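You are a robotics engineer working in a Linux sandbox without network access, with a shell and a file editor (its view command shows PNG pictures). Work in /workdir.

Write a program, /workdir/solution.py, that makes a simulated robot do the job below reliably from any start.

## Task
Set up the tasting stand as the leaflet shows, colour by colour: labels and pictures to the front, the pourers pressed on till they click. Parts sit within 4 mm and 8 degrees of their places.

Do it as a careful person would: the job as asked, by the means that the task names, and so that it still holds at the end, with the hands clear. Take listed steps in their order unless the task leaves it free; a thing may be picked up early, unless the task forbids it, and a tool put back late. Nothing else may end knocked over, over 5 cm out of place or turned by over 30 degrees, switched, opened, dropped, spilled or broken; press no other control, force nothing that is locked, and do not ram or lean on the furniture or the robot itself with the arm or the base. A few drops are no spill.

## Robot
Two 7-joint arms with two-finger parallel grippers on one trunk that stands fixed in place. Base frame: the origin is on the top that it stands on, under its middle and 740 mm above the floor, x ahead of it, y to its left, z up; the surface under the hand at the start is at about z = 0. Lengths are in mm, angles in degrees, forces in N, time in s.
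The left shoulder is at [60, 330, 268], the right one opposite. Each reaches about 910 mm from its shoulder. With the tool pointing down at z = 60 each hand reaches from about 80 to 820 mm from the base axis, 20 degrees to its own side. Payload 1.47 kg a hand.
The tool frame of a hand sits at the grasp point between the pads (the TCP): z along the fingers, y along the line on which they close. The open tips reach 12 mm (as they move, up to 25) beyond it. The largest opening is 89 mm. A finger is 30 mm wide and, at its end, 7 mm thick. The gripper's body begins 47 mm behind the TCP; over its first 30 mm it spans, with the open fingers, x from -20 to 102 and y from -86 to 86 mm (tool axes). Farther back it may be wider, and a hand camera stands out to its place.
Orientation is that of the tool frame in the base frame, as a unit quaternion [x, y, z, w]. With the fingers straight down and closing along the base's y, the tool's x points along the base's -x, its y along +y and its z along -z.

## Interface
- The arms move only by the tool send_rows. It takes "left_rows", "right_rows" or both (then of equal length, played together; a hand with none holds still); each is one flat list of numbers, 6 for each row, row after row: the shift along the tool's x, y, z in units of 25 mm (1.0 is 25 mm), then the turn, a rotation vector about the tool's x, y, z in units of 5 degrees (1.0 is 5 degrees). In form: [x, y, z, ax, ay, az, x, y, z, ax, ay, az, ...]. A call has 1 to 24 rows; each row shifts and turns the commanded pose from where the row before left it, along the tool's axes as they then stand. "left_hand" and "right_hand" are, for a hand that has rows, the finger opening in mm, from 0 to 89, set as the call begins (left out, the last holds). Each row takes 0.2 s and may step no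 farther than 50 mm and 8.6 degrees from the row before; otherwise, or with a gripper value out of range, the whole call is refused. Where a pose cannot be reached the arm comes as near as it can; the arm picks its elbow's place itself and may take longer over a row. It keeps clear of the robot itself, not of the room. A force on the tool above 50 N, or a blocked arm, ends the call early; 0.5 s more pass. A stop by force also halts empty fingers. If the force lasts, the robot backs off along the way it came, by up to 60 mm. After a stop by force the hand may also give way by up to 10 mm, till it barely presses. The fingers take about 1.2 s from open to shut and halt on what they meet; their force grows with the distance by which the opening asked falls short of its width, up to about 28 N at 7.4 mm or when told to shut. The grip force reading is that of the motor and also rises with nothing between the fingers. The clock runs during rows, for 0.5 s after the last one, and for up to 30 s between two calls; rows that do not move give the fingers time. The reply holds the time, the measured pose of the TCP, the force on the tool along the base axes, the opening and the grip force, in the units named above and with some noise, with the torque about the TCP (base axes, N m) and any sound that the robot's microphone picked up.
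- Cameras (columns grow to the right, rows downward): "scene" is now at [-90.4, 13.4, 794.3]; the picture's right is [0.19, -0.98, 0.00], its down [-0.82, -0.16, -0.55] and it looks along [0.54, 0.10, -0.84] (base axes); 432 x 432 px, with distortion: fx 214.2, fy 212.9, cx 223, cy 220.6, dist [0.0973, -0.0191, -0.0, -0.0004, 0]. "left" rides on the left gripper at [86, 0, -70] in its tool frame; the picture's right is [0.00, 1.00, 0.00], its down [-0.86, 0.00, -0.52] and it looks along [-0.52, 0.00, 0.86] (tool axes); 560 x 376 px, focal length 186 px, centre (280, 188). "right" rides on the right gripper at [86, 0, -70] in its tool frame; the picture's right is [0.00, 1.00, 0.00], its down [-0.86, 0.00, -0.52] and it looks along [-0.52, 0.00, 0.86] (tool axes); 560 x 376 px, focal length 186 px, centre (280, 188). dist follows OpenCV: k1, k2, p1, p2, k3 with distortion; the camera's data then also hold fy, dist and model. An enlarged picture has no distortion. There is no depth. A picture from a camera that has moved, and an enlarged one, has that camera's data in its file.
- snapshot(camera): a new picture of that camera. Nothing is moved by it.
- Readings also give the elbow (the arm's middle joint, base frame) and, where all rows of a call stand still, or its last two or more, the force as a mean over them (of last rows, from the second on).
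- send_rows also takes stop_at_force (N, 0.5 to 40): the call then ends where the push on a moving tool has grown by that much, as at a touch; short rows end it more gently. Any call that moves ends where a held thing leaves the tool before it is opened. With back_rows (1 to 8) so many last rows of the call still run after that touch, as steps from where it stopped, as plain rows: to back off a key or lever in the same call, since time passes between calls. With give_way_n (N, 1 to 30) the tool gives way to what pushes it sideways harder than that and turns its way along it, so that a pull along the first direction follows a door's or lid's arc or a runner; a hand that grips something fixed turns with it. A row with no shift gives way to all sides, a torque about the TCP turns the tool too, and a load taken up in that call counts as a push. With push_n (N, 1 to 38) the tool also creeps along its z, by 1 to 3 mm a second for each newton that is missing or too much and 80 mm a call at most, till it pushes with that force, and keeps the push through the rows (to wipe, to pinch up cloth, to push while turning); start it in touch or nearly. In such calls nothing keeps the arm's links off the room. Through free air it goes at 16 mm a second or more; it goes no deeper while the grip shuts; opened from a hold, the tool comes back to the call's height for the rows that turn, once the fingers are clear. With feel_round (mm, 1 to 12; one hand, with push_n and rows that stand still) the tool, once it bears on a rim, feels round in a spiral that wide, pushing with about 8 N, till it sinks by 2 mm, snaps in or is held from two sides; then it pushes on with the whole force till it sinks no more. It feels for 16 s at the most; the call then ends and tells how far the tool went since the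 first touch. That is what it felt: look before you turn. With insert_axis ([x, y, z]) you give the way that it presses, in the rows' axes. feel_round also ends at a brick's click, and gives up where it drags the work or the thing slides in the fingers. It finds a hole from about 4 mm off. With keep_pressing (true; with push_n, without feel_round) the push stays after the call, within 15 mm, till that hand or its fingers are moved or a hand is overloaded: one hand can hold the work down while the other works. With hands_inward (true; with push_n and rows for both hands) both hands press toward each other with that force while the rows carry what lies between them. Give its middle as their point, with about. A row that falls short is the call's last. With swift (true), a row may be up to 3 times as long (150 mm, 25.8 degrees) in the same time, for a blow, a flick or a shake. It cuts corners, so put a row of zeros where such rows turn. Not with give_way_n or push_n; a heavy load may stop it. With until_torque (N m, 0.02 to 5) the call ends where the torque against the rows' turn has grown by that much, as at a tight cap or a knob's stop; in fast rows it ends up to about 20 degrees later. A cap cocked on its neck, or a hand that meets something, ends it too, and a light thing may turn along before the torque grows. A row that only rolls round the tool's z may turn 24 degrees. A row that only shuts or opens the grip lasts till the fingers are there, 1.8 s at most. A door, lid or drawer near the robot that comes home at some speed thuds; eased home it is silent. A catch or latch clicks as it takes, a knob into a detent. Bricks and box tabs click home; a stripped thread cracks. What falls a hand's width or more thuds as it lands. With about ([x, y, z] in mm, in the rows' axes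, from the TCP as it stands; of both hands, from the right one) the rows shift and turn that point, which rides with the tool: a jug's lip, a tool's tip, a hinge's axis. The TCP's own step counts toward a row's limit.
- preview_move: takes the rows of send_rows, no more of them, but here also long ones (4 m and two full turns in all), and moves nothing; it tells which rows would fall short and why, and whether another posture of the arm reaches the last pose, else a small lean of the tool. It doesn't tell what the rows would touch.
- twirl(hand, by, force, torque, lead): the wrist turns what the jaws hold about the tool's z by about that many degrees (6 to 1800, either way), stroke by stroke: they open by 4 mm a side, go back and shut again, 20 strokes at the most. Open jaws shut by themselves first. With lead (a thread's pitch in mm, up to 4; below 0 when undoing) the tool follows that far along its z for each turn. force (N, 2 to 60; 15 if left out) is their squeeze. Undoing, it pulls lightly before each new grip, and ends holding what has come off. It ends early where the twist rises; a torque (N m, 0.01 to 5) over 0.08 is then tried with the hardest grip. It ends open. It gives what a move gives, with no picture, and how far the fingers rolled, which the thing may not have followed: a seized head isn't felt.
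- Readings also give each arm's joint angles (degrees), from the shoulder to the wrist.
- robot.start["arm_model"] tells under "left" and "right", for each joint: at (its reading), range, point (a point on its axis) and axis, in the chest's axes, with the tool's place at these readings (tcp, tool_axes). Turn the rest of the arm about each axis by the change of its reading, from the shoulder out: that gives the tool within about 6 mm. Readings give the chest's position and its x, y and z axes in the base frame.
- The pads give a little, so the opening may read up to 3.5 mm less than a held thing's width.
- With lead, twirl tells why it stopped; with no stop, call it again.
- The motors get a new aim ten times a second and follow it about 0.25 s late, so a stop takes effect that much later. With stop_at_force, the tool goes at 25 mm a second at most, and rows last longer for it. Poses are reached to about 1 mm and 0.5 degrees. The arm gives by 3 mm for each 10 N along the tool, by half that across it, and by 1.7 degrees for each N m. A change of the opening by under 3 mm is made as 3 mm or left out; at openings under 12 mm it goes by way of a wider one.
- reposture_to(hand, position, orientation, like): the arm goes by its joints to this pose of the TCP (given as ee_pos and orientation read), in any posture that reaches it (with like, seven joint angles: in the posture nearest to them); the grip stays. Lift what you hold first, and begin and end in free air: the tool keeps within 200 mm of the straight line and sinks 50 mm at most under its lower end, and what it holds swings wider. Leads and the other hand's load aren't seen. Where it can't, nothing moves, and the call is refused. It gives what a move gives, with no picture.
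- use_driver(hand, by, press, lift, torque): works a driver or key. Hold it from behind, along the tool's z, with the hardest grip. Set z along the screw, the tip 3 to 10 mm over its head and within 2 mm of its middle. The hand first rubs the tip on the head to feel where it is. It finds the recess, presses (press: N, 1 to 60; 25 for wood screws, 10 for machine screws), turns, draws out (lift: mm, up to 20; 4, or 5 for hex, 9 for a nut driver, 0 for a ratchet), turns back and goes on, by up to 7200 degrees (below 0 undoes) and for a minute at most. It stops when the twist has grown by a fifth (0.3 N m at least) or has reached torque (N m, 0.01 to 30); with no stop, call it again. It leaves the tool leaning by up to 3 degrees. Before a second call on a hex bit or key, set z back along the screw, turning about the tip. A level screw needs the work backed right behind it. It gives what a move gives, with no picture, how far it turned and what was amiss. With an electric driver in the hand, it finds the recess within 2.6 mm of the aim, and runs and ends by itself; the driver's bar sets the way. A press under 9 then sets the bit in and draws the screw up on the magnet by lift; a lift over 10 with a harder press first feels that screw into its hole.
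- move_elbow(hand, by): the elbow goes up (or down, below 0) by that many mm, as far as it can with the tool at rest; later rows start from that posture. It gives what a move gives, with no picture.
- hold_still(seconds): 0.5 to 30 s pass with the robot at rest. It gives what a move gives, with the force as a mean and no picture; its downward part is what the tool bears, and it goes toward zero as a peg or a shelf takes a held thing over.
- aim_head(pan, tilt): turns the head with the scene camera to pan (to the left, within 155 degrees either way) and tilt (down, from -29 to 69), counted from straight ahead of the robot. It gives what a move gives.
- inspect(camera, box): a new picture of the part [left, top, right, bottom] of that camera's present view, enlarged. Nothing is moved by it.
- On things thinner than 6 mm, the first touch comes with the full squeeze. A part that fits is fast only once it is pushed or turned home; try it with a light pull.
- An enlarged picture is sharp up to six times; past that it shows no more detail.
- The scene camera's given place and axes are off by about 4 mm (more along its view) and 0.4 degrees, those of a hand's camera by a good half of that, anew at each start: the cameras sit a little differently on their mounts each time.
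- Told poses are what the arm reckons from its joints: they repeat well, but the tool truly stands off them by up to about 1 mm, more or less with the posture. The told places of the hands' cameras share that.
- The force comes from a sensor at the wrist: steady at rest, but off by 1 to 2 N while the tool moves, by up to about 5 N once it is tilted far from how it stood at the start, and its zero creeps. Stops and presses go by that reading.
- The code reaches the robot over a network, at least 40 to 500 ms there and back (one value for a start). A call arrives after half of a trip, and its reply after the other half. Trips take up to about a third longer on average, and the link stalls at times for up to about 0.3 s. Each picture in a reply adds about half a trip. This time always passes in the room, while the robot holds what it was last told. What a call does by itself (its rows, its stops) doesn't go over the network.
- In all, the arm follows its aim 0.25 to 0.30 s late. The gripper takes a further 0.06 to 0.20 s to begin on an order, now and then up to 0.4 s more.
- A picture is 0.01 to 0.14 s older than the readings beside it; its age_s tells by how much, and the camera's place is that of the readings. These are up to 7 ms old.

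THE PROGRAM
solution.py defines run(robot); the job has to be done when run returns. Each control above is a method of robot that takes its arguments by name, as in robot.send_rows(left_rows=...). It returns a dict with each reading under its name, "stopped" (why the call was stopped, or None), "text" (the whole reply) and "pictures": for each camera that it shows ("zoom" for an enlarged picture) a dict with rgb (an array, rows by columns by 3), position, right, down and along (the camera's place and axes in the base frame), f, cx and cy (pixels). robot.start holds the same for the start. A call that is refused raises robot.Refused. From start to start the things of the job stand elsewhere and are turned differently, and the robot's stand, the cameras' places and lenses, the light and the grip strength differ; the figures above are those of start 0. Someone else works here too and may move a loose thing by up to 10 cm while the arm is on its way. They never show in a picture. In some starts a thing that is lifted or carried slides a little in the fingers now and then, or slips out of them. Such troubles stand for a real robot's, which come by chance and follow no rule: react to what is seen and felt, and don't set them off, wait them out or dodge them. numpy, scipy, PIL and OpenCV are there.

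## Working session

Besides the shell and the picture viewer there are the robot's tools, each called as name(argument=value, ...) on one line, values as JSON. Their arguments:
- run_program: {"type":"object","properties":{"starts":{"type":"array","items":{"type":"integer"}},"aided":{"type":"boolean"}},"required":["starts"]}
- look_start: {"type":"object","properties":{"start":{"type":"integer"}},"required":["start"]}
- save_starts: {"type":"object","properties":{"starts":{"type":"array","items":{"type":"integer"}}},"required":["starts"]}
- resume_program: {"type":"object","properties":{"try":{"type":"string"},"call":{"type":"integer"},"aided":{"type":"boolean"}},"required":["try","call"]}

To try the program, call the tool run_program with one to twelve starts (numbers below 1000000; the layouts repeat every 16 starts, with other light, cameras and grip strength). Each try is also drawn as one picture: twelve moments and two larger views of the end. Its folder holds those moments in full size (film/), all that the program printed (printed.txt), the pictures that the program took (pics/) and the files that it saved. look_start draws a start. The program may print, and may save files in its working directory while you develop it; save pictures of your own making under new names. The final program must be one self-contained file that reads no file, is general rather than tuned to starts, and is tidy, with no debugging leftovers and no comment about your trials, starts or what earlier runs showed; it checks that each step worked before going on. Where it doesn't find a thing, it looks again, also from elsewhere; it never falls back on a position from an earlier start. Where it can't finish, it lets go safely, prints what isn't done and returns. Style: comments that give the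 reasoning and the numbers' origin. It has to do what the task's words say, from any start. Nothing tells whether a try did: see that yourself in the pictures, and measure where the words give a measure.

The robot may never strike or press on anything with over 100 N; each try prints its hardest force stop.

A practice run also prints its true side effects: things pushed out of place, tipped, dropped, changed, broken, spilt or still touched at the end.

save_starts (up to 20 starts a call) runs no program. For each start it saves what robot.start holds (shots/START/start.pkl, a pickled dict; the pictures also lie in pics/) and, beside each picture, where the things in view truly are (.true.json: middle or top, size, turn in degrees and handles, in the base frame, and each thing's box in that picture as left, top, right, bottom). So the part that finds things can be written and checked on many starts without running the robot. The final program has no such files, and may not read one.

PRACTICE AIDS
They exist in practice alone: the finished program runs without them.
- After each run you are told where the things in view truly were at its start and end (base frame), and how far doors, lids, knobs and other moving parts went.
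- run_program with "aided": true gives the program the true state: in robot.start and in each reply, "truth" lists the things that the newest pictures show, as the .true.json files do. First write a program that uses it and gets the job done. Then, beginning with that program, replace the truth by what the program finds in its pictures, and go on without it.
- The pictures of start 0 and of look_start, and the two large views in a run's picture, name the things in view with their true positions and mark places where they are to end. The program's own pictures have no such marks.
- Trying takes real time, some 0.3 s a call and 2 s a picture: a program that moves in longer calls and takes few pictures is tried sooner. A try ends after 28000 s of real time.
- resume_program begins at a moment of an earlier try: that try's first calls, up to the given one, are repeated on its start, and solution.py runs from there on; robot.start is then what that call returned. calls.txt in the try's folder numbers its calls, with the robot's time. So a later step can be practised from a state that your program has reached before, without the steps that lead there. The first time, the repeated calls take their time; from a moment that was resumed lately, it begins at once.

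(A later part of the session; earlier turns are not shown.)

```bash
cd /workdir && cat src/c_view.py
```

```text
# ----------------------------------------------------------------------------- pictures

# A hand camera in the tool's axes (x to the picture's right, y down it, z along the view).
CAMERA_MOUNT = shift(86, 0, -70) @ spin("y", -31.08) @ spin("z", 90)
PICTURE_SIZE = np.array([560, 376])
FOCAL_LENGTH = 186
SEAT_ERROR = (1.5, 1.5, 3.0, 0.2, 0.2, 0.2)     # how far off a hand camera is said to sit

# Tints are (log R/G, log B/G) against the grey table, so brightness and colour cast drop
# out. Each material is a line of tints, measured in pictures from glare to full colour.
TINTS = {
    "yellow": ((0.0, -0.42), (0.03, -1.05), (0.03, -1.8)),
    "orange": ((0.33, -0.14), (0.45, -0.4), (0.55, -0.85), (0.9, -1.2)),
    "green": ((-0.15, -0.1), (-0.35, -0.52), (-0.6, -1.0)),
    "blue": ((-0.22, 0.2), (-0.72, 0.39), (-1.4, 0.6)),
    "oak": ((0.17, -0.2), (0.27, -0.42)),           # the stand
    "pine": ((0.07, -0.14), (0.1, -0.27)),          # the boards that the parts come on
    "grey": ((0.02, -0.02), (-0.03, 0.08)),         # table, walls and paper
    "navy": ((-0.2, 0.45), (-0.6, 0.95)),           # the window frame
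}
COLOURS = ("yellow", "orange", "green", "blue")
TINT_STEP, TINT_LIMIT = 0.02, 2.0
TINT_WEIGHT = 1.3   # at an edge, tint counts for more than brightness: shadows don't change it


def tint_tables():
    """For each material, how likely it is at each tint: the nearest line wins, softly."""
    steps = np.arange(-TINT_LIMIT, TINT_LIMIT + TINT_STEP, TINT_STEP)
    tints = grid(steps, steps)
    weights = {}
    for name, line in TINTS.items():
        dots = np.concatenate([np.linspace(a, b, 25) for a, b in zip(line, line[1:])])
        weights[name] = np.exp(-length(tints[:, None] - dots).min(1) / 0.03)
    total = sum(weights.values())
    return {name: (weight / total).reshape(len(steps), -1).astype(np.float32)
            for name, weight in weights.items()}


TINT_TABLES = tint_tables()


class Camera:
    """A hand camera, with what has been learned about its seat and its colour cast."""

    def __init__(self, arm):
        self.arm = arm
        self.seat = np.eye(4)       # its true pose in the axes of its told pose
        self.cast = np.zeros(2)     # the tint in which it shows the grey table

    def enlarged(self, low, size):
        box = [int(edge) for edge in (*low, *(low + size))]
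        return self.arm.link.call("inspect", camera=self.arm.side, box=box)["pictures"]["zoom"]

    def snapshot(self):
        return self.arm.link.call("snapshot", camera=self.arm.side)["pictures"][self.arm.side]

    def wide_view(self):
        """The whole view at twice the detail, from four quarters brought to one exposure."""
        if self.arm.load is None and self.arm.opening < FULL_OPEN - 10:
            self.arm.set_fingers(FULL_OPEN)     # they hide less that way
        whole = self.snapshot()
        rgb = cv2.resize(whole["rgb"], None, fx=2, fy=2).astype(np.float32)
        width, height = PICTURE_SIZE
        for left, top in itertools.product((0, width), (0, height)):
            quarter = self.enlarged(np.array([left, top]) // 2, PICTURE_SIZE // 2)["rgb"]
            place = rgb[top:top + height, left:left + width]
            place[:] = quarter * (place.mean() / quarter.mean())
        doubled = {name: 2 * whole[name] for name in ("f", "cx", "cy")}
        return View(self, {**whole, **doubled, "rgb": rgb.clip(0, 255).astype(np.uint8)})

    def close_view(self, points):
        """The part of the view that holds these points, enlarged."""
        local = carry(inverse(self.arm.tool @ CAMERA_MOUNT), points)
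        pixels = local[:, :2] / local[:, 2:].clip(20) * FOCAL_LENGTH + PICTURE_SIZE / 2
        low, high = pixels.min(0).clip(0, PICTURE_SIZE), pixels.max(0).clip(0, PICTURE_SIZE)
        share = max(((high - low) / PICTURE_SIZE).max(), 0.2)
        if share > 0.9:
            return View(self, self.snapshot())
        size = np.round(PICTURE_SIZE * share)
        low = np.round((low + high - size) / 2).clip(0, PICTURE_SIZE - size)
        return View(self, self.enlarged(low, size))

    def learn_cast(self, views):
        """Takes the commonest tint of the table top in these views as grey."""
        spots = grid(range(60, 700, 8), range(-480, 600, 8), [0])
        tints = np.concatenate([view.at(view.tint, spots)[view.at(view.seen, spots) > 0]
                                for view in views])
        # Wood is warmer than the table, so the search begins among the cooler tints.
        self.cast = np.array([np.percentile(tints[:, 0], 35), np.percentile(tints[:, 1], 65)])
        for _ in range(20):
            weights = np.exp(-(length(tints - self.cast) / 0.04) ** 2)
            self.cast = weights @ tints / weights.sum()
        for view in views:
            view.maps.clear()


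class View:
    """One picture with its camera's pose, and maps of which material shows where."""

    def __init__(self, camera, picture):
        self.camera = camera
        self.rgb = picture["rgb"]
        self.told = shift(*picture["position"])
        axes = np.array([picture["right"], picture["down"], picture["along"]]).T
        self.told[:3, :3] = Rotation.from_matrix(axes).as_matrix()
        # The told centre counts from the picture's corner, array indices from a pixel's middle.
        self.lens = np.array([[picture["f"], 0, picture["cx"] - 0.5],
                              [0, picture["f"], picture["cy"] - 0.5], [0, 0, 1]])
        logs = np.log(cv2.GaussianBlur(self.rgb.astype(np.float32), (0, 0), 0.9) + 4)
        self.light = logs.max(2)
        self.contrast = np.dstack([logs.mean(2), TINT_WEIGHT * (logs[..., ::2] - logs[..., 1:2])])
        self.maps = {}      # only the one last asked for is kept: they take much memory
        self.seen = 1 - self.outline(self.own_arm(camera.arm))
        self.seen[[0, -1]] = self.seen[:, [0, -1]] = 0

    @staticmethod
    def own_arm(arm):
        """Convex pieces that cover the camera's own arm and gripper, with 2 mm to spare."""
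        inner, tip = arm.opening / 2, fingertip(arm.opening)
        linkage = knuckles(arm.opening)[:, None] + grid((-11, 11), (-11, 11), (-11, 11))
        finger = [np.r_[grid((-17, 17), (inner - 2.5, inner + 15), (tip - 42, tip - 11)),
                        grid((-17, 17), (inner - 2.5, inner + 9), [tip + 2])],
                  np.r_[linkage.reshape(-1, 3), grid((-16, 16), [inner / 2 + 2], [-55])]]
        pieces = finger + [piece * (1, -1, 1) for piece in finger]
        pieces.append(grid((-20, 23), (-48, 48), (-70, -48)))
        ball = 1.2 * unit(grid(*[(-1, 0, 1)] * 3))
        links = arm.link_balls(arm.frames([arm.joints]))[0, :, None] + LINK_BALLS[:, 4:, None] * ball
        return [carry(arm.tool, piece) for piece in pieces] + list(links)

    @property
    def pose(self):
        return self.told @ self.camera.seat

    @property
    def tint(self):
        return self.contrast[..., 1:] / TINT_WEIGHT

    @property
    def eye(self):
        return self.pose[:3, 3]

    def pixels(self, points, pose=None):
        rays = carry(inverse(self.pose if pose is None else pose), points)
        rays[..., 2] = rays[..., 2].clip(1)
        return (rays @ self.lens.T)[..., :2] / rays[..., 2:]

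    def at(self, image, points):
        """The image's values where these points show; its rim stands for all beyond it."""
        last = np.array(image.shape[1::-1]) - 1
        pixels = np.round(self.pixels(points)).clip(0, last).astype(int)
        return image[pixels[..., 1], pixels[..., 0]]

    def sees(self, points, screens):
        """Which points are in the picture, with none of these solids in front of them."""
        seen = self.at(self.seen, points) > 0
        if len(screens) and seen.any():
            steps = np.linspace(2, 13, 24)[:, None] ** 2
            sights = points[seen, None] + unit(self.eye - points[seen])[:, None] * steps
            seen[seen] = distance(screens, sights).min(1) > 1
        return seen

    def outline(self, pieces):
        """A mask of convex pieces, each given by its corners."""
        mask = np.zeros(self.rgb.shape[:2], np.uint8)
        for piece in pieces:
            local = carry(inverse(self.pose), piece)
            ahead, behind = local[local[:, 2] > 10, None], local[local[:, 2] <= 10]
            if len(ahead):      # what lies behind the camera is cut off 10 mm before it
                cuts = ahead + (behind - ahead) * (10 - ahead[..., 2:]) / (behind - ahead)[..., 2:]
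                pixels = self.pixels(np.r_[ahead[:, 0], cuts.reshape(-1, 3)], np.eye(4))
                hull = cv2.convexHull(pixels.astype(np.float32))
                cv2.fillConvexPoly(mask, np.round(hull).astype(np.int32), 1)
        return mask.astype(np.float32)

    def shows(self, material):
        """How likely each pixel is to show the material; zero behind the own hand."""
        if material not in self.maps:
            tint = (self.tint - self.camera.cast.astype(np.float32)).clip(-TINT_LIMIT, TINT_LIMIT)
            if material == "black":     # it has about a third of the picture's middle brightness
                level = np.median(self.light[::4, ::4][self.seen[::4, ::4] > 0])
                plain = ((0.3 - length(tint)) / 0.12).clip(0, 1)
                likely = ((level - self.light - 0.55) / 0.35).clip(0, 1) * plain
            else:
                index = np.round((tint + TINT_LIMIT) / TINT_STEP).astype(np.int16)
                likely = TINT_TABLES[material][index[..., 0], index[..., 1]]
            self.maps = {material: (likely * self.seen).astype(np.float32)}
        return self.maps[material]


def panel(pose, across, up, step, layer=0):
    """Patches over a rectangle in a pose's x-z plane, facing its -y.

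    A patch is its middle, its normal times its area, and the layer that it should match.
    """
    counts = [max(1, round((high - low) / step)) for low, high in (across, up)]
    x, z = (np.linspace(*span, 2 * count + 1)[1::2] for span, count in zip((across, up), counts))
    middles = carry(pose, grid(x, [0], z))
    area = np.ptp(across) * np.ptp(up) / len(middles)
    return np.c_[middles, np.tile([*(-pose[:3, 1] * area), layer], (len(middles), 1))]


def lid(height, along_x, along_y, step, layer=0):
    """Patches over a level rectangle, facing up."""
    return panel(shift(z=height) @ spin("x", -90), along_x, along_y, step, layer)


def casing(half_x, half_y, bottom, top, step):
    """Patches over the four sides and the bottom of a box."""
    sides = [panel(spin("z", turn) @ shift(y=-depth), (-width, width), (bottom, top), step)
             for turn, (width, depth) in zip((0, 90, 180, 270), [(half_x, half_y), (half_y, half_x)] * 2)]
    return sides + [panel(shift(z=bottom) @ spin("x", 90), (-half_x, half_x), (-half_y, half_y), step)]


def lathe(profile, step, layer=0):
    """Patches over a turned shape; its (radius, z) profile runs up the outside."""
    patches = []
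    for start, end in zip(np.array(profile), np.array(profile[1:])):
        count = max(1, round(length(end - start) / step))
        wider, higher = (end - start) / count
        for radius, z in np.linspace(start, end, 2 * count + 1)[1::2]:
            ways = ring(1, 1, max(3, round(2 * np.pi * radius / step)))
            normals = ways * (higher, higher, -wider) * 2 * np.pi * radius / len(ways)
            patches.append(np.c_[ways * (radius, radius, z), normals, np.full(len(ways), layer)])
    return np.concatenate(patches)


class Match:
    """Scores poses of a patch model by what the pictures show where its patches would be.

    Each view brings a stack of layers, positive where they suit the thing and negative
    where they don't. The score is their sum over the area (mm^2) turned to the cameras.

    For a loose part that area is taken as it covers the table behind it, so that standing
    and lying compare fairly. And as its glossy faces mirror the table at a slant, they then
    count less against a pose.
    """

    def __init__(self, patches, views, layers, loose=False):
        self.patches = np.concatenate(patches).astype(np.float32)
        self.views, self.loose = views, loose
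        self.layers = [np.asarray(stack, np.float32) for stack in layers]

    def __call__(self, poses):
        if len(poses) > 200:
            return np.concatenate([self(poses[i:i + 200]) for i in range(0, len(poses), 200)])
        middles, normals = self.patches[:, :3], self.patches[:, 3:6]
        layer = self.patches[:, 6].astype(np.int32)
        back = inverse(poses)
        ground = carry(poses, [middles.mean(0)])[:, 0] * (1, 1, 0)
        total = np.zeros(len(poses))
        for view, layers in zip(self.views, self.layers):
            eyes = carry(back, [view.eye])[:, 0].astype(np.float32)
            squares = (eyes ** 2).sum(1)[:, None] - 2 * eyes @ middles.T + (middles ** 2).sum(1)
            squares = squares.clip(50 ** 2)
            areas = (eyes @ normals.T - (middles * normals).sum(1)).clip(0) / np.sqrt(squares)
            onto = (view.lens @ (inverse(view.pose) @ poses)[:, :3]).astype(np.float32)
            rays = onto[:, :, :3] @ middles.T + onto[:, :, 3:]
            depth = rays[:, 2].clip(1)
            _, height, width = layers.shape
            columns = (rays[:, 0] / depth + 0.5).clip(0, width - 1).astype(np.int32)
            rows = (rays[:, 1] / depth + 0.5).clip(0, height - 1).astype(np.int32)
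            values = layers.ravel()[(layer * height + rows) * width + columns]
            if self.loose:
                values = np.maximum(values, values * areas / length(normals))
                areas *= length(ground - view.eye)[:, None] ** 2 / squares
            total += (values * areas * (depth > 1)).sum(1)
        return total


def climb(score, pose, spread, rounds=9, tries=70):
    """The best pose near a first guess, and its score, by a shrinking random search.

    spread is how far to search at first: three shifts and three turns, in the base's axes.
    """
    spread, middle = np.array(spread, float), np.zeros(6)
    place = shift(*pose[:3, 3])
    best = pose, -np.inf
    for _ in range(rounds):
        changes = middle + RANDOM.normal(size=(tries, 6)) * spread
        changes[0] = middle
        poses = place @ twist(changes) @ inverse(place) @ pose
        scores = score(poses)
        order = np.argsort(-scores)[:tries // 7]
        if scores[order[0]] > best[1]:
            best = poses[order[0]], scores[order[0]]
        middle = changes[order].mean(0)
        spread = 0.35 * spread + 0.65 * changes[order].std(0)
    return best


def on_table(places):
    """Level poses from rows of x, y and turn."""
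    return shift(places[:, 0], places[:, 1]) @ spin("z", places[:, 2])


def best_fit(fits):
    """The best of several (pose, score) pairs."""
    return max(fits, key=lambda fit: fit[1])


def search(score, poses, spread, keep=3):
    """Climbs from the best few of many poses."""
    return best_fit(climb(score, pose, spread) for pose in poses[np.argsort(-score(poses))[:keep]])


def ring(radius, z, count=32):
    angles = np.radians(np.arange(count) * 360 / count)
    return np.c_[radius * np.cos(angles), radius * np.sin(angles), np.full(count, z)]


def oblong(half_x, half_y, z, rounding=0.0):
    """The corners of a level rectangle, counterclockwise; rounded ones in three steps."""
    if not rounding:
        return np.array([(half_x, half_y, z), (-half_x, half_y, z),
                         (-half_x, -half_y, z), (half_x, -half_y, z)])
    arcs = ring(rounding, 0, 12)[(np.arange(4)[:, None] * 3 + np.arange(4)) % 12]
    return (oblong(half_x - rounding, half_y - rounding, z)[:, None] + arcs).reshape(-1, 3)


def trace(loop, step, eye=None):
    """Points along a closed line and its directions there, evenly spaced as seen from an eye."""
    sides = np.roll(loop, -1, 0) - loop
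    lengths = length(sides if eye is None else np.cross(sides, unit(loop - eye))) + 1e-6
    ends = np.cumsum(lengths)
    marks = np.arange(step / 2, ends[-1], step)
    side = np.searchsorted(ends, marks)
    share = 1 - (ends[side] - marks) / lengths[side]
    return np.c_[loop[side] + sides[side] * share[:, None], unit(sides[side])]


def silhouette(corners_, view, pose, step):
    """The outline of a convex body in a view, traced in the body's own axes."""
    hull = cv2.convexHull(view.pixels(carry(pose, corners_)).astype(np.float32), returnPoints=False)
    return trace(corners_[hull[:, 0]], step, carry(inverse(pose), [view.eye]))


class EdgeProbe:
    """The edges that a view shows near some lines of a model.

    Through each traced point a short probe is laid, across the line and the sight. Where the
    picture changes most along it is an edge. Given a material, edges that have it on the
    inside alone are preferred.
    """

    def __init__(self, view, pose, traced, reach, material=None, screens=()):
        points, along = carry(pose, traced[:, :3]), traced[:, 3:] @ pose[:3, :3].T
        across = unit(np.cross(along, points - view.eye))
        seen = view.at(view.seen, points + np.array([-2, 2])[:, None, None] * across).min(0) > 0
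        seen[seen] = view.sees(points[seen], screens)
        self.view, self.points, self.across = view, points[seen], across[seen]
        self.offsets = np.linspace(-reach, reach, 51)
        self.strength = np.zeros((seen.sum(), len(self.offsets)))
        self.pixel = carry(inverse(view.pose), self.points)[:, 2:] / view.lens[0, 0]    # in mm
        if not seen.any():
            return
        probes = self.points[:, None] + self.across[:, None] * self.offsets[:, None]
        profile = np.mean([
            cv2.remap(view.contrast, view.pixels(probes + along[seen, None] * aside).astype("f4"),
                      None, cv2.INTER_CUBIC, borderMode=cv2.BORDER_REPLICATE)
            for aside in (-1, -0.5, 0, 0.5, 1)], 0)
        slope = gaussian_filter1d(profile, 1, axis=1, order=1)
        change = length(slope) * self.pixel / (self.offsets[1] - self.offsets[0])
        peak = (change[:, 1:-1] > change[:, :-2]) & (change[:, 1:-1] >= change[:, 2:])
        # The grain of a picture makes changes of up to about 0.015 a pixel.
        self.strength[:, 1:-1] = peak * (change ** 2 / (change ** 2 + 0.03 ** 2))[:, 1:-1]
        if material:
            aside = (self.across * (0.5 + 2 * self.pixel))[:, None]
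            within, beyond = (view.at(view.shows(material), probes + way * aside) for way in (-1, 1))
            self.strength *= 0.15 + 0.85 * (within - beyond).clip(0)

    def levers(self, frame):
        """How far each point moves along its probe as a frame shifts and turns in its own axes."""
        turning = np.radians(np.cross(self.points - frame[:3, 3], self.across))
        return np.c_[self.across @ frame[:3, :3], turning @ frame[:3, :3]]


def fit_edges(probes_at, pose, freedom, reaches=(6, 3), pivot=np.eye(4), seats=()):
    """Draws a model onto the edges near it. Returns its pose and the share of it that fits.

    probes_at(pose, reach) lays the probes. freedom is how far the pose may be off: three
    shifts and three turns of the pivot, a frame that is given in the model's axes. The seats
    of the cameras that are named are corrected along with it.
    """
    first = pose @ pivot
    for reach in reaches:
        probes = [probe for probe in probes_at(pose, reach) if len(probe.points)]
        if not probes:
            return pose, 0.0
        frame = pose @ pivot
        levers = np.concatenate([
            np.hstack([probe.levers(frame)] + [-probe.levers(probe.view.pose)
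                                               * (probe.view.camera is camera) for camera in seats])
            for probe in probes])
        spreads = np.r_[freedom, SEAT_ERROR * len(seats)] + 1e-4
        so_far = np.concatenate([untwist(inverse(first) @ frame)]
                                + [untwist(camera.seat) for camera in seats])
        strength = np.concatenate([probe.strength for probe in probes])
        pixel = np.concatenate([probe.pixel for probe in probes])
        offsets, change = probes[0].offsets, np.zeros(len(spreads))
        # Each point is drawn to the edges near it, within a width that narrows step by step.
        for width in np.geomspace(reach / 2.5, 0.45, 14):
            widths = np.maximum(width, 0.8 * pixel)
            pulls = strength * np.exp(-((offsets - (levers @ change)[:, None]) / widths) ** 2 / 2)
            fitting = pulls.max(1)
            # Neighbouring points err alike, so ten of them count as one.
            pulls /= (pulls.sum(1, keepdims=True) + 0.3) * 10 * widths ** 2
            change = np.linalg.solve((levers.T * pulls.sum(1)) @ levers + np.diag(spreads ** -2),
                                     levers.T @ (pulls @ offsets) - so_far / spreads ** 2)
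        pose = frame @ twist(change[:6]) @ inverse(pivot)
        for camera, correction in zip(seats, change[6:].reshape(-1, 6)):
            camera.seat = camera.seat @ twist(correction)
    # A short outline, such as a bottle's neck, tells nearly as much as a long one.
    counts = [len(probe.points) for probe in probes]
    return pose, np.average(fitting, weights=1 / (np.repeat(counts, counts) + 15))
```

```bash
cd /workdir && cat src/d_world.py
```

```text
# ---------------------------------------------------------------- the room and its things
# All sizes here were measured in pictures from the hand cameras.

# The room's origin is the table's far right corner, where the two walls meet;
# its x points into the back wall and its y along it to the left.
TABLE_SIZE = (796, 1199)
FRAME_DEPTH, FRAME_WIDTH, FRAME_FOOT, FRAME_SPAN = 38, 57, 204, (44, 1150)
FURNITURE = (
    ((0, -500, -500), (500, 2500, 2000)),           # back wall
    ((-2000, -500, -500), (500, 0, 2000)),          # side wall
    ((-FRAME_DEPTH, FRAME_SPAN[0], FRAME_FOOT), (100, FRAME_SPAN[1], 2000)),    # window
    ((-283, 1190, 400), (100, 2500, 2000)),         # shelves
    ((-2000, -100, -500), (-890, 150, 2000)),       # door frame
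    ((-700, 1230, -100), (100, 2500, 140)),         # what stands on the bench
)
# The leaflet's page, 420 by 305, leans back on an easel; its origin is its lower edge's middle.
LEAFLET_PAGE = shift(y=-96.5) @ spin("x", -29)


# The robot's own trunk (foot, pole and head), and the feet of its arms.
TRUNK = [block(np.eye(4), (-150, -65, 0), (60, 65, 150), 60),
         block(np.eye(4), (-130, -40, 0), (-5, 40, 950), 35),
         block(np.eye(4), (-180, -90, 680), (20, 90, 950), 60)]
FEET = [drum(shift(SHOULDER[0], side * SHOULDER[1]), 60, 0, 300) for side in (1, -1)]
# The robot lets no hand come nearer to a foot's axis than this, as preview_move tells.
KEEP_OFF = [drum(shift(*foot[:2, 3]), radius, 0, top)
            for foot, _, _ in FEET for radius, top in ((84, 50), (78, 300))]

# The stand's origin is under its middle; its front is toward -y. Each of its four columns
# has a pocket for the bottle at the back, a well for the cup and a slot for the tile.
STAND_HALF, STAND_TOP = (145, 85), 38
COLUMNS = (-105, -35, 35, 105)
POCKET_Y, WELL_Y, SLOT_Y = 54, -6.2, -64.5
POCKET_FLOOR, WELL_FLOOR, SLOT_FLOOR = 14, 30, 26
POCKET_HALF, WELL_RADIUS, SLOT_HALF, BEVEL = 19.2, 18.35, (25.25, 5.4), 1.5
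BOARD_HALF, BOARD_TOP = (90, 145), 9
# One board is a rack, with pegs for the pourers and pairs of rails for the tiles.
PEGS, RAILS = grid((-45, 45), (30, 100)), grid((-45, 45), (-40, -110))


# Two opposite faces: frames whose y runs from one to the other, their distance, the flat
# part of them (half its width, its bottom and top) and a price for using them at all.
Grip = namedtuple("Grip", "frames width half bottom top price")
ALL_ROUND = spin("z", np.arange(0, 360, 15))
END_TO_END = spin("x", (90, -90))


class Part:
    """A loose part. Its origin is the middle of its foot; its label or picture faces -y."""

    kind = ""
    height = 0
    symmetry = 0        # the turn after which its shape is the same; 0 if it is round
    boxes = ()          # half width, half depth, bottom, top, radius of the upright edges
    cover = ()          # balls that hold it: x, y, z, radius
    rests = ()          # how it is tipped in the ways that it can lie
    skin = ()           # patches; those of layer 0 show its colour, those of layer 1 don't
    skin_top = 0        # up to where it has its colour
    vividness = 0.3     # at least this share of its skin shows that colour
    shells = ()         # convex bodies that give outlines, and whether each has its colour
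    rims = ()           # closed lines on its top
    label = None        # points all over its label or picture, column by column
    grips = ()          # where it may be pinched
    seat = (0, 0)       # its y and z in a column of the stand
    depth = 0           # how far it goes into its seat
    proud = 2.0         # if it stands higher than this in its seat, it has caught on something

    def __init__(self, colour, pose=None):
        self.colour, self.pose = colour, pose
        self.last_place = None      # where it was before it went missing
        self.column = None          # the colour of the column in which it is seated
        self.attempts = self.failures = 0
        self.bad_picks = []         # tool poses at which taking it has come to nothing
        self.laid_out = False       # whether it has been laid down so as to be stood up
        self.hemmed_in = False      # whether no hand could get at it
        self.clicked = False

    def __str__(self):
        return f"{self.colour} {self.kind}"

    @property
    def middle(self):
        return carry(self.pose, [(0, 0, self.height / 2)])[0]

    @property
    def upright(self):
        return lean(self.pose) < 20

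    def lose(self, why):
        """Marks the part as missing, and returns the setback that tells of it."""
        self.last_place, self.pose, self.column = self.middle, None, None
        self.laid_out = self.clicked = False
        return Setback(f"the {self} {why}")

    def solids(self, margin=0.0, pose=None):
        return [block(self.pose if pose is None else pose, np.array([-x, -y, bottom]) - margin,
                      np.array([x, y, top]) + margin, max(rounding + margin, 0))
                for x, y, bottom, top, rounding in self.boxes]

    def balls(self, pose):
        balls = np.array(self.cover, float)
        return np.c_[carry(pose, balls[:, :3]), balls[:, 3]]

    def pieces(self, margin, pose=None):
        """Convex pieces that hold it, for masking it in pictures."""
        return [carry(self.pose if pose is None else pose,
                      np.concatenate([oblong(x + margin, y + margin, z, max(rounding + margin, 0))
                                      for z in (bottom - margin, top + margin)]))
                for x, y, bottom, top, rounding in self.boxes]

    def lowered(self, poses, floor):
        """The poses, each at the height at which the part touches what is under it."""
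        spine = np.concatenate([grid([0], [0], np.linspace(bottom, top, 7), [radius])
                                for _, radius, bottom, top, _ in self.boxes])
        points = carry(poses, spine[:, :3])
        lowest = points[..., 2] - spine[:, 3] * np.sin(np.radians(lean(poses)))[..., None]
        return shift(z=(floor(points) - lowest).max(-1)) @ poses

    def probes(self, view, pose, reach, screens):
        screens = screens + self.solids(-4, pose)[:1]
        probes = [EdgeProbe(view, pose, silhouette(body, view, pose, 2), reach,
                            self.colour if coloured else None, screens)
                  for body, coloured in self.shells]
        if carry(inverse(pose), [view.eye])[0, 2] > self.height + 15:
            probes += [EdgeProbe(view, pose, trace(rim, 1.5), reach, None, screens)
                       for rim in self.rims]
        return probes


def turned(*profile):
    return np.concatenate([ring(radius, z) for radius, z in profile])


class Bottle(Part):
    kind, height, symmetry = "bottle", 126, 90
    skin_top, vividness = 100, 0.18
    boxes = ((18, 18, 0, 98, 4), (10, 10, 98, 126, 10))
    cover = ((0, 0, 16, 24), (0, 0, 40, 24), (0, 0, 63, 24), (0, 0, 86, 24), (0, 0, 115, 14))
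    rests = (spin("y", 90), spin("y", 62))      # flat, and with its shoulder on the stand
    skin = (*casing(16, 16, 3, 92, 10), lathe(((17.5, 92), (9, 100)), 8),
            lathe(((9.3, 104), (9.3, 126), (0, 126)), 10, layer=1))
    shells = ((np.r_[oblong(17.3, 17.3, 0, 5), oblong(17.3, 17.3, 92, 5), ring(9.5, 101)], False),
              (np.r_[oblong(16.3, 16.3, 4, 3.5), oblong(16.3, 16.3, 92, 3.5), ring(9, 101)], True),
              (turned((9.3, 100), (9.3, 125.5)), False))
    rims = (ring(8.3, 126), oblong(17, 17, 90, 6))
    label = grid(range(-10, 11), [-17.5], range(44, 84)).reshape(21, -1, 3)
    grips = (Grip(ALL_ROUND[::6], 36, 13, 4, 90, 0), Grip(ALL_ROUND[::6], 20, 0, 102, 126, 1))
    seat, depth = (POCKET_Y, POCKET_FLOOR), STAND_TOP - POCKET_FLOOR


class Pourer(Part):
    kind, height = "pourer", 54
    skin_top, vividness = 21, 0.45
    boxes = ((14, 14, 0, 22, 14), (4.5, 4.5, 22, 54, 4.5))
    cover = ((0, 0, 11, 17), (0, 0, 42, 13))
    rests = (spin("y", 90), spin("y", 107))     # on its cap alone, and on the spout's tip too
    skin = (lathe(((0, 0), (14, 0), (14, 19), (9, 22)), 6), lathe(((8.5, 22), (0, 29)), 6, layer=1))
    shells = ((turned((13.7, 0), (13.8, 19), (11.2, 21.5)), True),
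              (turned((4, 28), (2, 53.7)), False))
    rims = (ring(8.7, 22),)
    grips = (Grip(ALL_ROUND, 28, 0, 0, 19, 0), Grip(ALL_ROUND[::6], 6.5, 0, 30, 54, 2))
    depth, proud = 14, 3.8      # it rests up to 2 mm high before the click
    seat = (POCKET_Y, POCKET_FLOOR + Bottle.height - depth)


class Cup(Part):
    kind, height = "cup", 50
    skin_top = 50
    boxes = ((18, 18, 0, 25, 18), (19.6, 19.6, 25, 50, 19.6))
    cover = ((0, 0, 15, 21), (0, 0, 36, 24))
    rests = (spin("y", 85), spin("y", 180))
    skin = (lathe(((0, 0), (15.5, 0), (19.7, 50), (16.5, 50)), 8),
            lathe(((16.5, 50), (0, 50)), 8, layer=1))
    shells = ((turned((15.9, 0.3), (19.9, 49.3), (19, 50)), True),)
    rims = (ring(17.2, 49.7),)
    grips = (Grip(ALL_ROUND, 39.5, 0, 24, 50, 0), Grip(ALL_ROUND, 35.5, 0, 8, 25, 1.5),
             Grip(shift(z=25) @ END_TO_END, 50, 9, -9, 9, 1.5))
    seat, depth = (WELL_Y, WELL_FLOOR), STAND_TOP - WELL_FLOOR

    def probes(self, view, pose, reach, screens):
        """Its foot is lost against the disc of a well, so its dark floor is probed as well."""
        floor, eye = trace(ring(13, 4.3), 1.5), carry(inverse(pose), [view.eye])
        sights = eye - floor[:, :3]
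        in_mouth = floor[:, :2] + sights[:, :2] * (self.height - 4.3) / sights[:, 2:].clip(1)
        return super().probes(view, pose, reach, screens) + [
            EdgeProbe(view, pose, floor[length(in_mouth) < 15.5], reach, None, screens)]


class Tile(Part):
    kind, height, symmetry = "tile", 42, 180
    skin_top = 42
    boxes = ((24, 4.5, 0, 42, 1),)
    cover = tuple(grid((-12, 12), [0], (11, 31), [15]))
    rests = (spin("y", 90), spin("x", -90))     # on its side, and flat
    skin = (*casing(24, 4.5, 0, 42, 7), lid(42, (-24, 24), (-4.5, 4.5), 5))
    shells = ((np.r_[oblong(22.8, 3.3, 0), oblong(23.9, 4.4, 1.2, 1.5),
                     oblong(23.9, 4.4, 40.8, 1.5), oblong(22.8, 3.3, 42)], True),)
    rims = (oblong(23.5, 4, 41.6),)
    label = grid(range(-10, 11), [-4.5], range(12, 31)).reshape(21, -1, 3)
    header = grid(range(-10, 11), [-4.5], range(31, 41)).reshape(21, -1, 3)    # blank if upside down
    grips = (Grip(ALL_ROUND[::12], 9, 23, 1, 41, 0), Grip(ALL_ROUND[6::12], 48, 4, 1, 41, 1),
             Grip(shift(z=21) @ END_TO_END, 42, 23, -4, 4, 1))
    seat, depth = (SLOT_Y, SLOT_FLOOR), STAND_TOP - SLOT_FLOOR


class World:
    """What has been seen so far."""

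    def __init__(self):
        self.room = self.leaflet = self.stand = self.rack = None
        self.columns = {}   # each colour's x on the stand
        self.boards, self.parts = [], []
        self.mirages = []   # (kind of part, place) where a close look has found none
        self.doubt = 0      # how far the furniture may be from where it is thought to be
        self.surveyed = False
        self.unsure = False     # whether things at the stand were not as thought

    def leaflet_solid(self):
        """The page, with the 5 mm by which its place is in doubt. The easel is open behind it."""
        return block(self.leaflet @ LEAFLET_PAGE, (-215, -3, -3), (215, 8, 310))

    def stand_solid(self):
        x, y = STAND_HALF
        return block(self.stand, (-x, -y, 0), (x, y, STAND_TOP))

    def floor(self, points):
        """The height of what lies under these points: table, board or stand."""
        heights = np.zeros(points.shape[:-1])
        tops = [(board, BOARD_HALF, BOARD_TOP) for board in self.boards]
        for pose, half, top in tops + [(self.stand, STAND_HALF, STAND_TOP)]:
            heights[(np.abs(carry(inverse(pose), points)[..., :2]) < half).all(-1)] = top
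        return heights

    def screens(self, without=()):
        """What may stand between a camera and a part."""
        return [self.stand_solid(), self.leaflet_solid()] + [
            solid for part in self.known() if part not in without for solid in part.solids()]

    def ground(self):
        """The table and the boards."""
        x, y = BOARD_HALF
        return [block(self.room, (-2000, -500, -500), (500, 2500, 0))] + [
            block(board, (-x, -y, 0), (x, y, BOARD_TOP)) for board in self.boards]

    def fixtures(self):
        doubt = np.array([self.doubt, self.doubt, 0])
        return [*TRUNK, self.leaflet_solid()] + [block(self.room, low - doubt, high + doubt)
                                                 for low, high in FURNITURE]

    def things(self, without=()):
        """All that stands on the ground or round it."""
        solids = self.fixtures()
        if not self.surveyed:       # a bottle may stand anywhere on the table
            return solids + [block(self.room, (-TABLE_SIZE[0], 0, 0), (0, TABLE_SIZE[1], 140))]
        solids += [drum(self.rack @ shift(*peg), 9.5, 0, 18) for peg in PEGS]
        solids += [block(self.rack @ shift(*rail), (-22, -11, 0), (22, 11, 18)) for rail in RAILS]
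        return solids + self.screens(without)

    def solids(self, without=()):
        return self.ground() + self.things(without)

    def seat(self, part, colour):
        return self.stand @ shift(self.columns[colour], *part.seat)

    def seated(self, kind, colour):
        return next((part for part in self.parts
                     if isinstance(part, kind) and part.column == colour), None)

    def column_under(self, part):
        """The colour of a column in whose seat the part stands, whichever way it faces."""
        for colour in self.columns:
            off = inverse(self.seat(part, colour)) @ part.pose
            if length(off[:2, 3]) < 4 and abs(off[2, 3]) < part.proud + 0.5 and lean(off) < 6:
                return colour
        return None

    def free_columns(self, part):
        """The columns into which a part may go.

        A pourer fits any bottle that has none. The outer ones are the easiest to get at,
        so they are kept for last.
        """
        if not isinstance(part, Pourer):
            return [part.colour]
        taken = [other.column or self.column_under(other) for other in self.known()
                 if isinstance(other, Pourer) and other is not part]
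        return sorted((colour for colour in self.columns
                       if self.seated(Bottle, colour) and colour not in taken),
                      key=lambda colour: abs(self.columns[colour]))

    def known(self):
        return [part for part in self.parts if part.pose is not None]

    def loose(self):
        return [part for part in self.known() if not part.column]

    def move_stand(self, pose):
        for part in self.parts:
            if part.column:
                part.pose = pose @ inverse(self.stand) @ part.pose
        self.stand = pose
```

```bash
cd /workdir && cat src/e_find.py
```

```text
# ------------------------------------------------------------------------ finding things

# Merits: outlines fit by 0.45 to 0.85 in the right pose, and mostly by under 0.3 in thin air.
FAINT, GOOD_FIT, SURE = 0.2, 0.33, 0.42


def find_room(views, guess):
    """The room's pose, from the blue window frame on the wall behind the table."""
    face = shift(x=-FRAME_DEPTH) @ spin("z", -90)      # its x runs toward the side wall
    (right, left), low, high = FRAME_SPAN, FRAME_FOOT, FRAME_FOOT + FRAME_WIDTH
    patches = [panel(face, (-left, -right), (low, high), 14),
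               panel(face, (-left, FRAME_WIDTH - left), (high, 480), 14),
               panel(face, (-right - FRAME_WIDTH, -right), (high, 480), 14),
               panel(face, (-left, -right), (low - 28, low), 14, layer=1),
               panel(face, (-right, 28 - right), (low, 400), 14, layer=1),
               panel(face, (-left - 28, -left), (low, 400), 14, layer=1)]
    layers = [(view.shows("navy") - 0.2 * view.seen, -view.shows("navy")) for view in views]
    match = Match(patches, views, layers)
    middle = shift(y=(left + right) / 2)                # turned about this, it settles sooner
    poses = guess @ middle @ on_table(grid(range(-45, 61, 15), range(-120, 121, 30),
                                           range(-8, 9, 2)))
    pose, score = search(lambda poses: match(poses @ inverse(middle)), poses, (15, 20, 0, 0, 0, 1.5))
    return pose @ inverse(middle), score


def fit_room(views, world):
    """The room's exact pose, from the table's two free edges and the feet of the two walls."""
    depth, width = TABLE_SIZE
    rim = trace(np.array([(0, 0, 0), (-depth, 0, 0), (-depth, width, 0), (0, width, 0.0)]), 6)
    free = (rim[:, 0] < 1 - depth) | (rim[:, 1] > width - 1)
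    screens = [world.leaflet_solid(), *TRUNK]

    def probes_at(pose, reach):
        return [EdgeProbe(view, pose, rim[chosen], reach, material, screens)
                for view in views for chosen, material in ((free, "grey"), (~free, None))]

    return fit_edges(probes_at, world.room, (20, 20, 0, 0, 0, 2), (36, 18, 9),
                     shift(-depth / 2, width / 2))


def find_leaflet(views):
    """The leaflet's pose, from where the brown drawings lie on its white page."""
    page = LEAFLET_PAGE
    drawings = (((59, 196), (27, 109)), ((-80, 35), (28, 80)), ((-185, -112), (180, 213)))
    margins = (((-208, 208), (2, 16)), ((-208, -198), (16, 300)), ((199, 208), (16, 300)),
               ((47, 56), (16, 140)), ((56, 199), (113, 145)), ((-198, -96), (75, 105)),
               ((-198, -100), (140, 168)), ((-198, -100), (224, 245)))
    patches = [panel(page, *spans, 11) for spans in drawings]
    patches += [panel(page, *spans, 11, layer=1) for spans in margins]
    inks = [view.seen - view.shows("grey") for view in views]
    match = Match(patches, views, [(ink - 0.3 * view.seen, -1.3 * ink)
                                   for view, ink in zip(views, inks)])
    # It stands somewhere ahead, with its page more or less toward the robot.
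    places = grid(range(420, 780, 16), range(-400, 401, 16), range(-50, 51, 5))
    poses = spin("z", places[:, 2]) @ shift(places[:, 0], places[:, 1]) @ spin("z", -90)
    return search(match, poses, (12, 12, 0, 0, 0, 3))


def table_places(room, step, turns):
    """Level poses all over the table."""
    return room @ on_table(grid(np.arange(-step / 2, -TABLE_SIZE[0], -step),
                                np.arange(step / 2, TABLE_SIZE[1], step), turns))


def stand_openings(bevel, z):
    shapes = ((POCKET_Y, oblong(POCKET_HALF + bevel, POCKET_HALF + bevel, z)),
              (WELL_Y, ring(WELL_RADIUS + bevel, z)),
              (SLOT_Y, oblong(SLOT_HALF[0] + bevel, SLOT_HALF[1] + bevel, z)))
    return [loop + (x, y, 0) for x in COLUMNS for y, loop in shapes]


def fit_stand(views, pose, screens=(), reaches=(6, 3), seats=()):
    """Fits the rim of the stand's top, and the upper and lower edges of its openings' bevels."""
    upper = stand_openings(BEVEL, STAND_TOP) + [oblong(*STAND_HALF, STAND_TOP)]
    upper = np.concatenate([trace(loop, 4) for loop in upper])
    lower = np.concatenate([trace(loop, 4) for loop in stand_openings(0, STAND_TOP - BEVEL)])
    bevels = np.cross((0, 0, 1), lower[:, 3:]) + (0, 0, 1)

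    def probes_at(pose, reach):
        probes = []
        for view in views:
            sights = unit(carry(inverse(pose), [view.eye]) - lower[:, :3])
            lines = np.r_[upper, lower[(sights * bevels).sum(1) > 0.6]]
            probes.append(EdgeProbe(view, pose, lines, reach, screens=screens))
        return probes

    return fit_edges(probes_at, pose, (10, 10, 0, 0, 0, 5), reaches, seats=seats)


def find_stand(views, room):
    """The stand's rough pose: an oak top with four coloured discs and a row of dark pockets."""
    x, y = STAND_HALF
    patches = [lid(STAND_TOP, (-x, x), span, 19) for span in ((-y, WELL_Y - 22), (WELL_Y + 22, y))]
    for column in COLUMNS:
        across = (column - 14, column + 14)
        patches += [lid(WELL_FLOOR + 4, across, (WELL_Y - 14, WELL_Y + 14), 9, layer=1),
                    lid(STAND_TOP, across, (POCKET_Y - 17, POCKET_Y + 3), 10, layer=2),
                    lid(STAND_TOP, across, (-POCKET_Y - 3, -POCKET_Y + 17), 10, layer=3)]
    layers = []
    for view in views:
        coloured = sum(view.shows(colour) for colour in COLOURS)
        shade = (np.median(view.light) - view.light) * view.shows("oak")
        layers.append(np.array([view.shows("oak") - 0.5 * view.shows("grey"),
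                                4 * coloured - 2 * view.seen, 2 * shade, -2 * shade]))
    rough = Match([np.concatenate(patches)[::5]], views, layers)
    poses = table_places(room, 22, range(0, 180, 10))
    poses = poses[np.argsort(-rough(poses))[:4]]
    return search(Match(patches, views, layers), np.r_[poses, poses @ spin("z", 180)],
                  (10, 10, 0, 0, 0, 5), keep=8)


def read_columns(views, stand):
    """Which colour belongs in which column, from the discs in the wells."""
    discs = carry(stand, ring(8, WELL_FLOOR, 8) + grid(COLUMNS, [WELL_Y], [0])[:, None])
    amounts = [sum(view.at(view.shows(colour), discs).mean(1) for view in views)
               for colour in COLOURS]
    _, numbers = linear_sum_assignment(amounts, maximize=True)
    return {colour: COLUMNS[number] for colour, number in zip(COLOURS, numbers)}


def find_boards(views, room):
    """The two pine boards that the parts come on."""
    x, y = BOARD_HALF
    patches = [lid(BOARD_TOP, (-x, x), (-y, y), 12)]
    layers = [[view.shows("pine") - 1.2 * view.shows("grey") - 0.1 * view.shows("oak")]
              for view in views]
    match = Match(patches, views, layers)
    poses = table_places(room, 30, range(0, 180, 15))
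    scores = Match([patches[0][::7]], views, layers)(poses)
    rim = trace(oblong(x, y, BOARD_TOP), 4)
    boards = []
    for _ in range(2):
        rough, _ = search(match, poses[np.argsort(-scores)[:10]], (12, 12, 0, 0, 0, 6))
        boards.append(fit_edges(lambda pose, reach: [EdgeProbe(view, pose, rim, reach) for view in views],
                                rough, (10, 10, 0, 0, 0, 5), (12, 6, 4))[0])
        scores[length(poses[:, :2, 3] - rough[:2, 3]) < 2 * y] = -np.inf
    return boards


def open_table(view, world, known=()):
    """Where a view shows the table top, less all that has a part's colours without being one."""
    table = carry(world.room, grid((6 - TABLE_SIZE[0], 30), (-30, TABLE_SIZE[1] - 6), [0]))
    x, y = STAND_HALF
    decoys = [*map(corners, TRUNK), carry(world.leaflet @ LEAFLET_PAGE, grid((-205, 205), [0], (18, 305))),
              carry(world.stand, grid((-x, x), (-y - 1, -y + 1), (4, STAND_TOP - 4)))]
    decoys += [carry(world.stand, loop) for loop in stand_openings(3, STAND_TOP)]
    decoys += [piece for part in known for piece in part.pieces(3)]
    return view.seen * view.outline([table]) * (1 - view.outline(decoys))


def colour_layers(view, colour, world, without):
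    """Layers for the skin of a part of this colour, and last the mask that they are cut to.

    Another colour says nothing: that part may stand in front.
    """
    known = [part for part in world.known()
             if part not in without and colour in (part.colour, "black")]
    mask, own = open_table(view, world, known), view.shows(colour)
    bare = (view.shows("grey") + view.shows("pine") + view.shows("oak")) * (1 - own)
    return np.array([(own - 0.35 * bare) * mask, -0.5 * own * mask, mask])


def colour_spots(views, layers, colour, world):
    """Up to twelve places over which several views show a colour."""
    spots = table_places(world.room, 8, [0])[:, :3, 3]
    spots[:, 2] = world.floor(spots)
    points = spots + grid([0], [0], (10, 18) if colour == "black" else (8, 24, 42, 90))[:, None]
    steep = [(4 * unit(view.eye - spots)[:, 2] - 1.6).clip(0, 1) for view in views]
    hits = np.array([weight * view.at(cv2.blur(view.shows(colour) * stack[-1], (11, 11)), points)
                     for view, stack, weight in zip(views, layers, steep)])
    chances = sum(weight * view.at(stack[-1], points)
                  for view, stack, weight in zip(views, layers, steep))
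    votes = ((hits.sum(0) - hits.max(0)) / (chances - 0.5).clip(1)).max(0)
    if colour == "black":       # a shadow is long or wide, a pourer isn't
        votes -= 1.7 * cv2.blur(votes.reshape(-1, round(TABLE_SIZE[1] / 8)), (9, 9)).ravel()
    votes[distance(world.fixtures() + FEET, spots) < 10] = 0
    found = []
    while len(found) < 12 and votes.max() > 0.12:
        found.append(spots[votes.argmax()])
        votes[length(spots - found[-1]) < 36] = 0
    return found


def settle(part, match, world, spot):
    """First guesses at a part's pose near a spot: standing, lying or leaning on something."""
    def resting(middles):
        return part.lowered(middles @ shift(z=-part.height / 2), world.floor)

    found = []
    for tip in (np.eye(4), *part.rests):
        level = abs(tip[2, 2]) > 0.9
        places = grid((-16, -8, 0, 8, 16), (-16, -8, 0, 8, 16),
                      range(0, max(part.symmetry, 1) if level else 360, 20))
        middle, score = search(lambda middles: match(resting(middles)),
                               shift(*spot[:2]) @ on_table(places) @ tip,
                               (5, 5, 0, 0, 0, 9), keep=1 if level else 2)
        found.append((resting(middle), score))
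    best, best_score = best_fit(found)
    leaning, score = climb(match, best, (6, 6, 8, 15, 15, 15), rounds=14)
    if score > 1.15 * best_score > 0:
        found.append((leaning, score))
    guesses = []
    # Colour alone hardly tells which end is which, nor how a square body is turned.
    for guess in [guess for guess, score in found if score > 0]:
        turns = (0, -30, -15, 15, 30, 45) if part.symmetry and lean(guess) < 55 else [0]
        guesses += list(guess @ spin("z", turns))
        if abs(lean(guess) - 90) < 6:
            end_over_end = guess @ shift(z=part.skin_top) @ spin("x", 180)
            guesses.append(part.lowered(end_over_end, world.floor))
    return guesses


def fit_part(part, views, pose, screens, freedom=None, reaches=(6, 3, 2), about=None):
    """A part's exact pose near a rough one, from its outlines, and the share of them that fits.

    The freedom counts in the frame given by about, or else in the base's axes at its middle.
    """
    if freedom is None:
        freedom = (6, 6, 1, 0, 0, 12) if lean(pose) < 1 else (6, 6, 4, 6, 6, 12)
    if about is None:
        about = shift(*carry(pose, [(0, 0, part.height / 2)])[0])
    return fit_edges(lambda pose, reach: [probe for view in views
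                                          for probe in part.probes(view, pose, reach, screens)],
                     pose, freedom, reaches, inverse(pose) @ about)


def pin_down(part, views, layers, world, spot, screens):
    """The best pose for a part near a spot, and its merit.

    That is the share of its outlines that fits, lessened if little of its colour shows.
    """
    match = Match(part.skin, views, layers, loose=True)
    guesses = settle(part, match, world, spot)
    if not guesses:
        part.debug = 0, 0
        return np.eye(4), 0.0
    if part.pose is not None:
        guesses.append(part.pose)
    poses, shares = zip(*[fit_part(part, views, guess, screens) for guess in guesses])
    colours = match(np.array(poses))
    best = np.argmax(np.array(shares) + 0.3 * colours / np.abs(colours).max().clip(1))
    pose, share = poses[best], shares[best]
    if part.symmetry and lean(pose) < 1:    # glass has edges side by side, on which a fit may catch
        pose, share = best_fit(fit_part(part, views, guess, screens, reaches=(3, 2))
                               for guess in pose @ spin("z", (0, -6, 6, -12, 12)))
    covered = Match(part.skin, views, [(stack[-1], 0 * stack[-1]) for stack in layers], loose=True)
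    filled = colours[best] / (covered(pose[None])[0] + 300)
    part.debug = share, filled
    return pose, share * np.clip(filled / part.vividness, 0, 1)


def locate(part, views, world):
    """The exact pose and the merit of a part, from close views of where it is thought to be."""
    seated = confirm(part, views, world) if world.column_under(part) else (part.pose, 0.0)
    if seated[1] > SURE:
        return seated
    layers = [colour_layers(view, part.colour, world, [part]) for view in views]
    fit = functools.partial(pin_down, views=views, layers=layers, world=world, spot=part.middle,
                            screens=world.screens([part]))
    pose, merit = best_fit([seated, fit(part)])
    # On another part of the same colour its outlines fit by up to 0.5, but that one's fit better.
    rivals = {type(other) for other in world.parts if other.colour == part.colour} - {type(part)}
    if merit < 0.55 and any(fit(kind(part.colour))[1] > merit + 0.08 for kind in rivals):
        return pose, 0.0
    return pose, merit


def find_in_hand(part, view, tool):
    """A held part's pose. It is as it was, unless a slide or tilt between the pads fits better."""
    about = shift(*tool[:3, 3]) @ spin("z", heading(tool[:, 1]) - 90)
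    _, as_taken = fit_part(part, [view], part.pose, [], (0.4, 0.3, 0.4, 0, 0.5, 0), (2, 2), about)
    fits = [(part.pose, max(as_taken + 0.08, GOOD_FIT))]
    for slid, tilt in grid(np.arange(0, min(0.6 * part.height, 37), 6), range(-8, 9, 4)):
        guess = shift(z=-slid) @ about @ spin("y", tilt) @ inverse(about) @ part.pose
        pose, share = fit_part(part, [view], guess, [], (0.8, 0.3, 6, 0, 4, 0), (5, 3, 2), about)
        # The greater the slip, the better it has to fit to be believed.
        slip = untwist(inverse(about) @ pose @ inverse(part.pose) @ about)
        fits.append((pose, share - 0.002 * length(slip[:3]) - 0.004 * length(slip[3:])))
    log('inhand', round(as_taken, 2), round(best_fit(fits[1:])[1], 2), untwist(inverse(about) @ best_fit(fits[1:])[0] @ inverse(part.pose) @ about).round(1))
    return best_fit(fits)[0]


def print_on(label, pose, views, screens):
    """How much print shows where a label would be in this pose; NaN if no view tells.

    Print changes from line to line, whereas glare and mirror images are broad or run
    lengthwise. The measure is the mean change for each mm up the face.
    """
    points = carry(pose, label)
    middle = points.mean((0, 1))
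    facing = [-pose[:3, 1] @ unit(view.eye - middle)
              * (view.sees(points[::4, ::4].reshape(-1, 3), screens).mean() > 0.9) for view in views]
    if max(facing) < 0.25:
        return np.nan
    view = views[np.argmax(facing)]
    face = cv2.remap(view.contrast, view.pixels(points).astype("f4"), None, cv2.INTER_LINEAR)
    return np.median(length(np.diff(cv2.blur(face, (3, 1)), axis=1)).clip(0, 0.1).mean(1))


def colour_share(part, views, world):
    """How much of a part's place has its colour, in the best view; NaN if none shows it well."""
    patches = np.concatenate(part.skin)
    patches = patches[patches[:, 6] == 0]
    points, normals = carry(part.pose, patches[:, :3]), unit(patches[:, 3:6]) @ part.pose[:3, :3].T
    shares = []
    for view in views:
        if length(view.eye - part.middle) < 2.2 * view.lens[0, 0]:      # 2.2 mm to a pixel
            facing = points[(normals * unit(view.eye - points)).sum(1) > 0.3]
            seen = view.sees(facing, world.screens([part]))
            if seen.sum() > 4 + len(facing) / 2:
                shares.append(view.at(view.shows(part.colour), facing[seen]).mean())
    return max(shares, default=np.nan)


def confirm(part, views, world):
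    """The exact pose and the merit of a part that is thought to stand in a seat."""
    pose, share = fit_part(part, views, part.pose, world.screens([part]), (1.5, 1.5, 1, 0, 0, 3),
                           (3, 2))
    return pose, share * (colour_share(part, views, world) > 0.1)


def offers_for(kinds, colour, views, world):
    """Yields parts of these kinds in the poses that might be theirs, each with its merit."""
    layers = {view: colour_layers(view, colour, world, ()) for view in views}
    screens = world.screens()
    for spot in colour_spots(views, layers.values(), colour, world):
        near = [view for view in views if view.sees(spot[None] + (0, 0, 20), screens)[0]]
        near = sorted(near, key=lambda view: length(view.eye - spot))[:4]
        for offer in [kind(colour) for kind in kinds if len(near) > 1]:
            offer.pose, merit = pin_down(offer, near, [layers[view] for view in near], world, spot,
                                         screens)
            if not any(clash(offer, part) for part in world.known()):
                yield offer, merit
    # The seats are masked in the layers, but a part may have dropped into one. From afar even
    # an empty seat has edges enough for a fair fit, so only what is beyond that counts.
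    for kind in kinds:
        for column in world.free_columns(kind(colour)):
            offer = kind(colour, world.seat(kind, column))
            offer.debug = (0, 0)
            yield offer, (confirm(offer, views, world)[1] - GOOD_FIT) / (1 - GOOD_FIT)


def find_parts(views, world, least_merit):
    """Gives rough poses to the missing parts that show well enough in these views."""
    for colour in (*COLOURS, "black"):
        missing = [part for part in world.parts if part.pose is None and part.colour == colour]
        if not missing:
            continue
        merits = {}
        for offer, merit in offers_for(dict.fromkeys(map(type, missing)), colour, views, world):
            merit *= 0.7 ** sum(kind == offer.kind and length(place - offer.middle) < 25
                                for kind, place in world.mirages)
            if merit > least_merit:
                merits[offer] = merit
        for part, offer in share_out(missing, merits).items():
            part.pose = offer.pose
            part.debug = merits[offer], *offer.debug


def clash(one, other):
    """Whether two parts would fill some of the same space."""
    return any(distance(a.solids(), np.r_[b.balls(b.pose)[:, :3], [b.middle]]).min() < 3
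               for a, b in ((one, other), (other, one)))


def share_out(parts, merits):
    """An offer for as many parts as can have one, such that no two clash."""
    def in_order(order):
        chosen = {}
        for part in order:
            free = [offer for offer in merits if type(offer) is type(part)
                    and not any(clash(offer, taken) for taken in chosen.values())]
            if free:
                chosen[part] = max(free, key=merits.get)
        return chosen

    return max(map(in_order, itertools.permutations(parts)),
               key=lambda chosen: sum(merits[offer] - FAINT for offer in chosen.values()))
```

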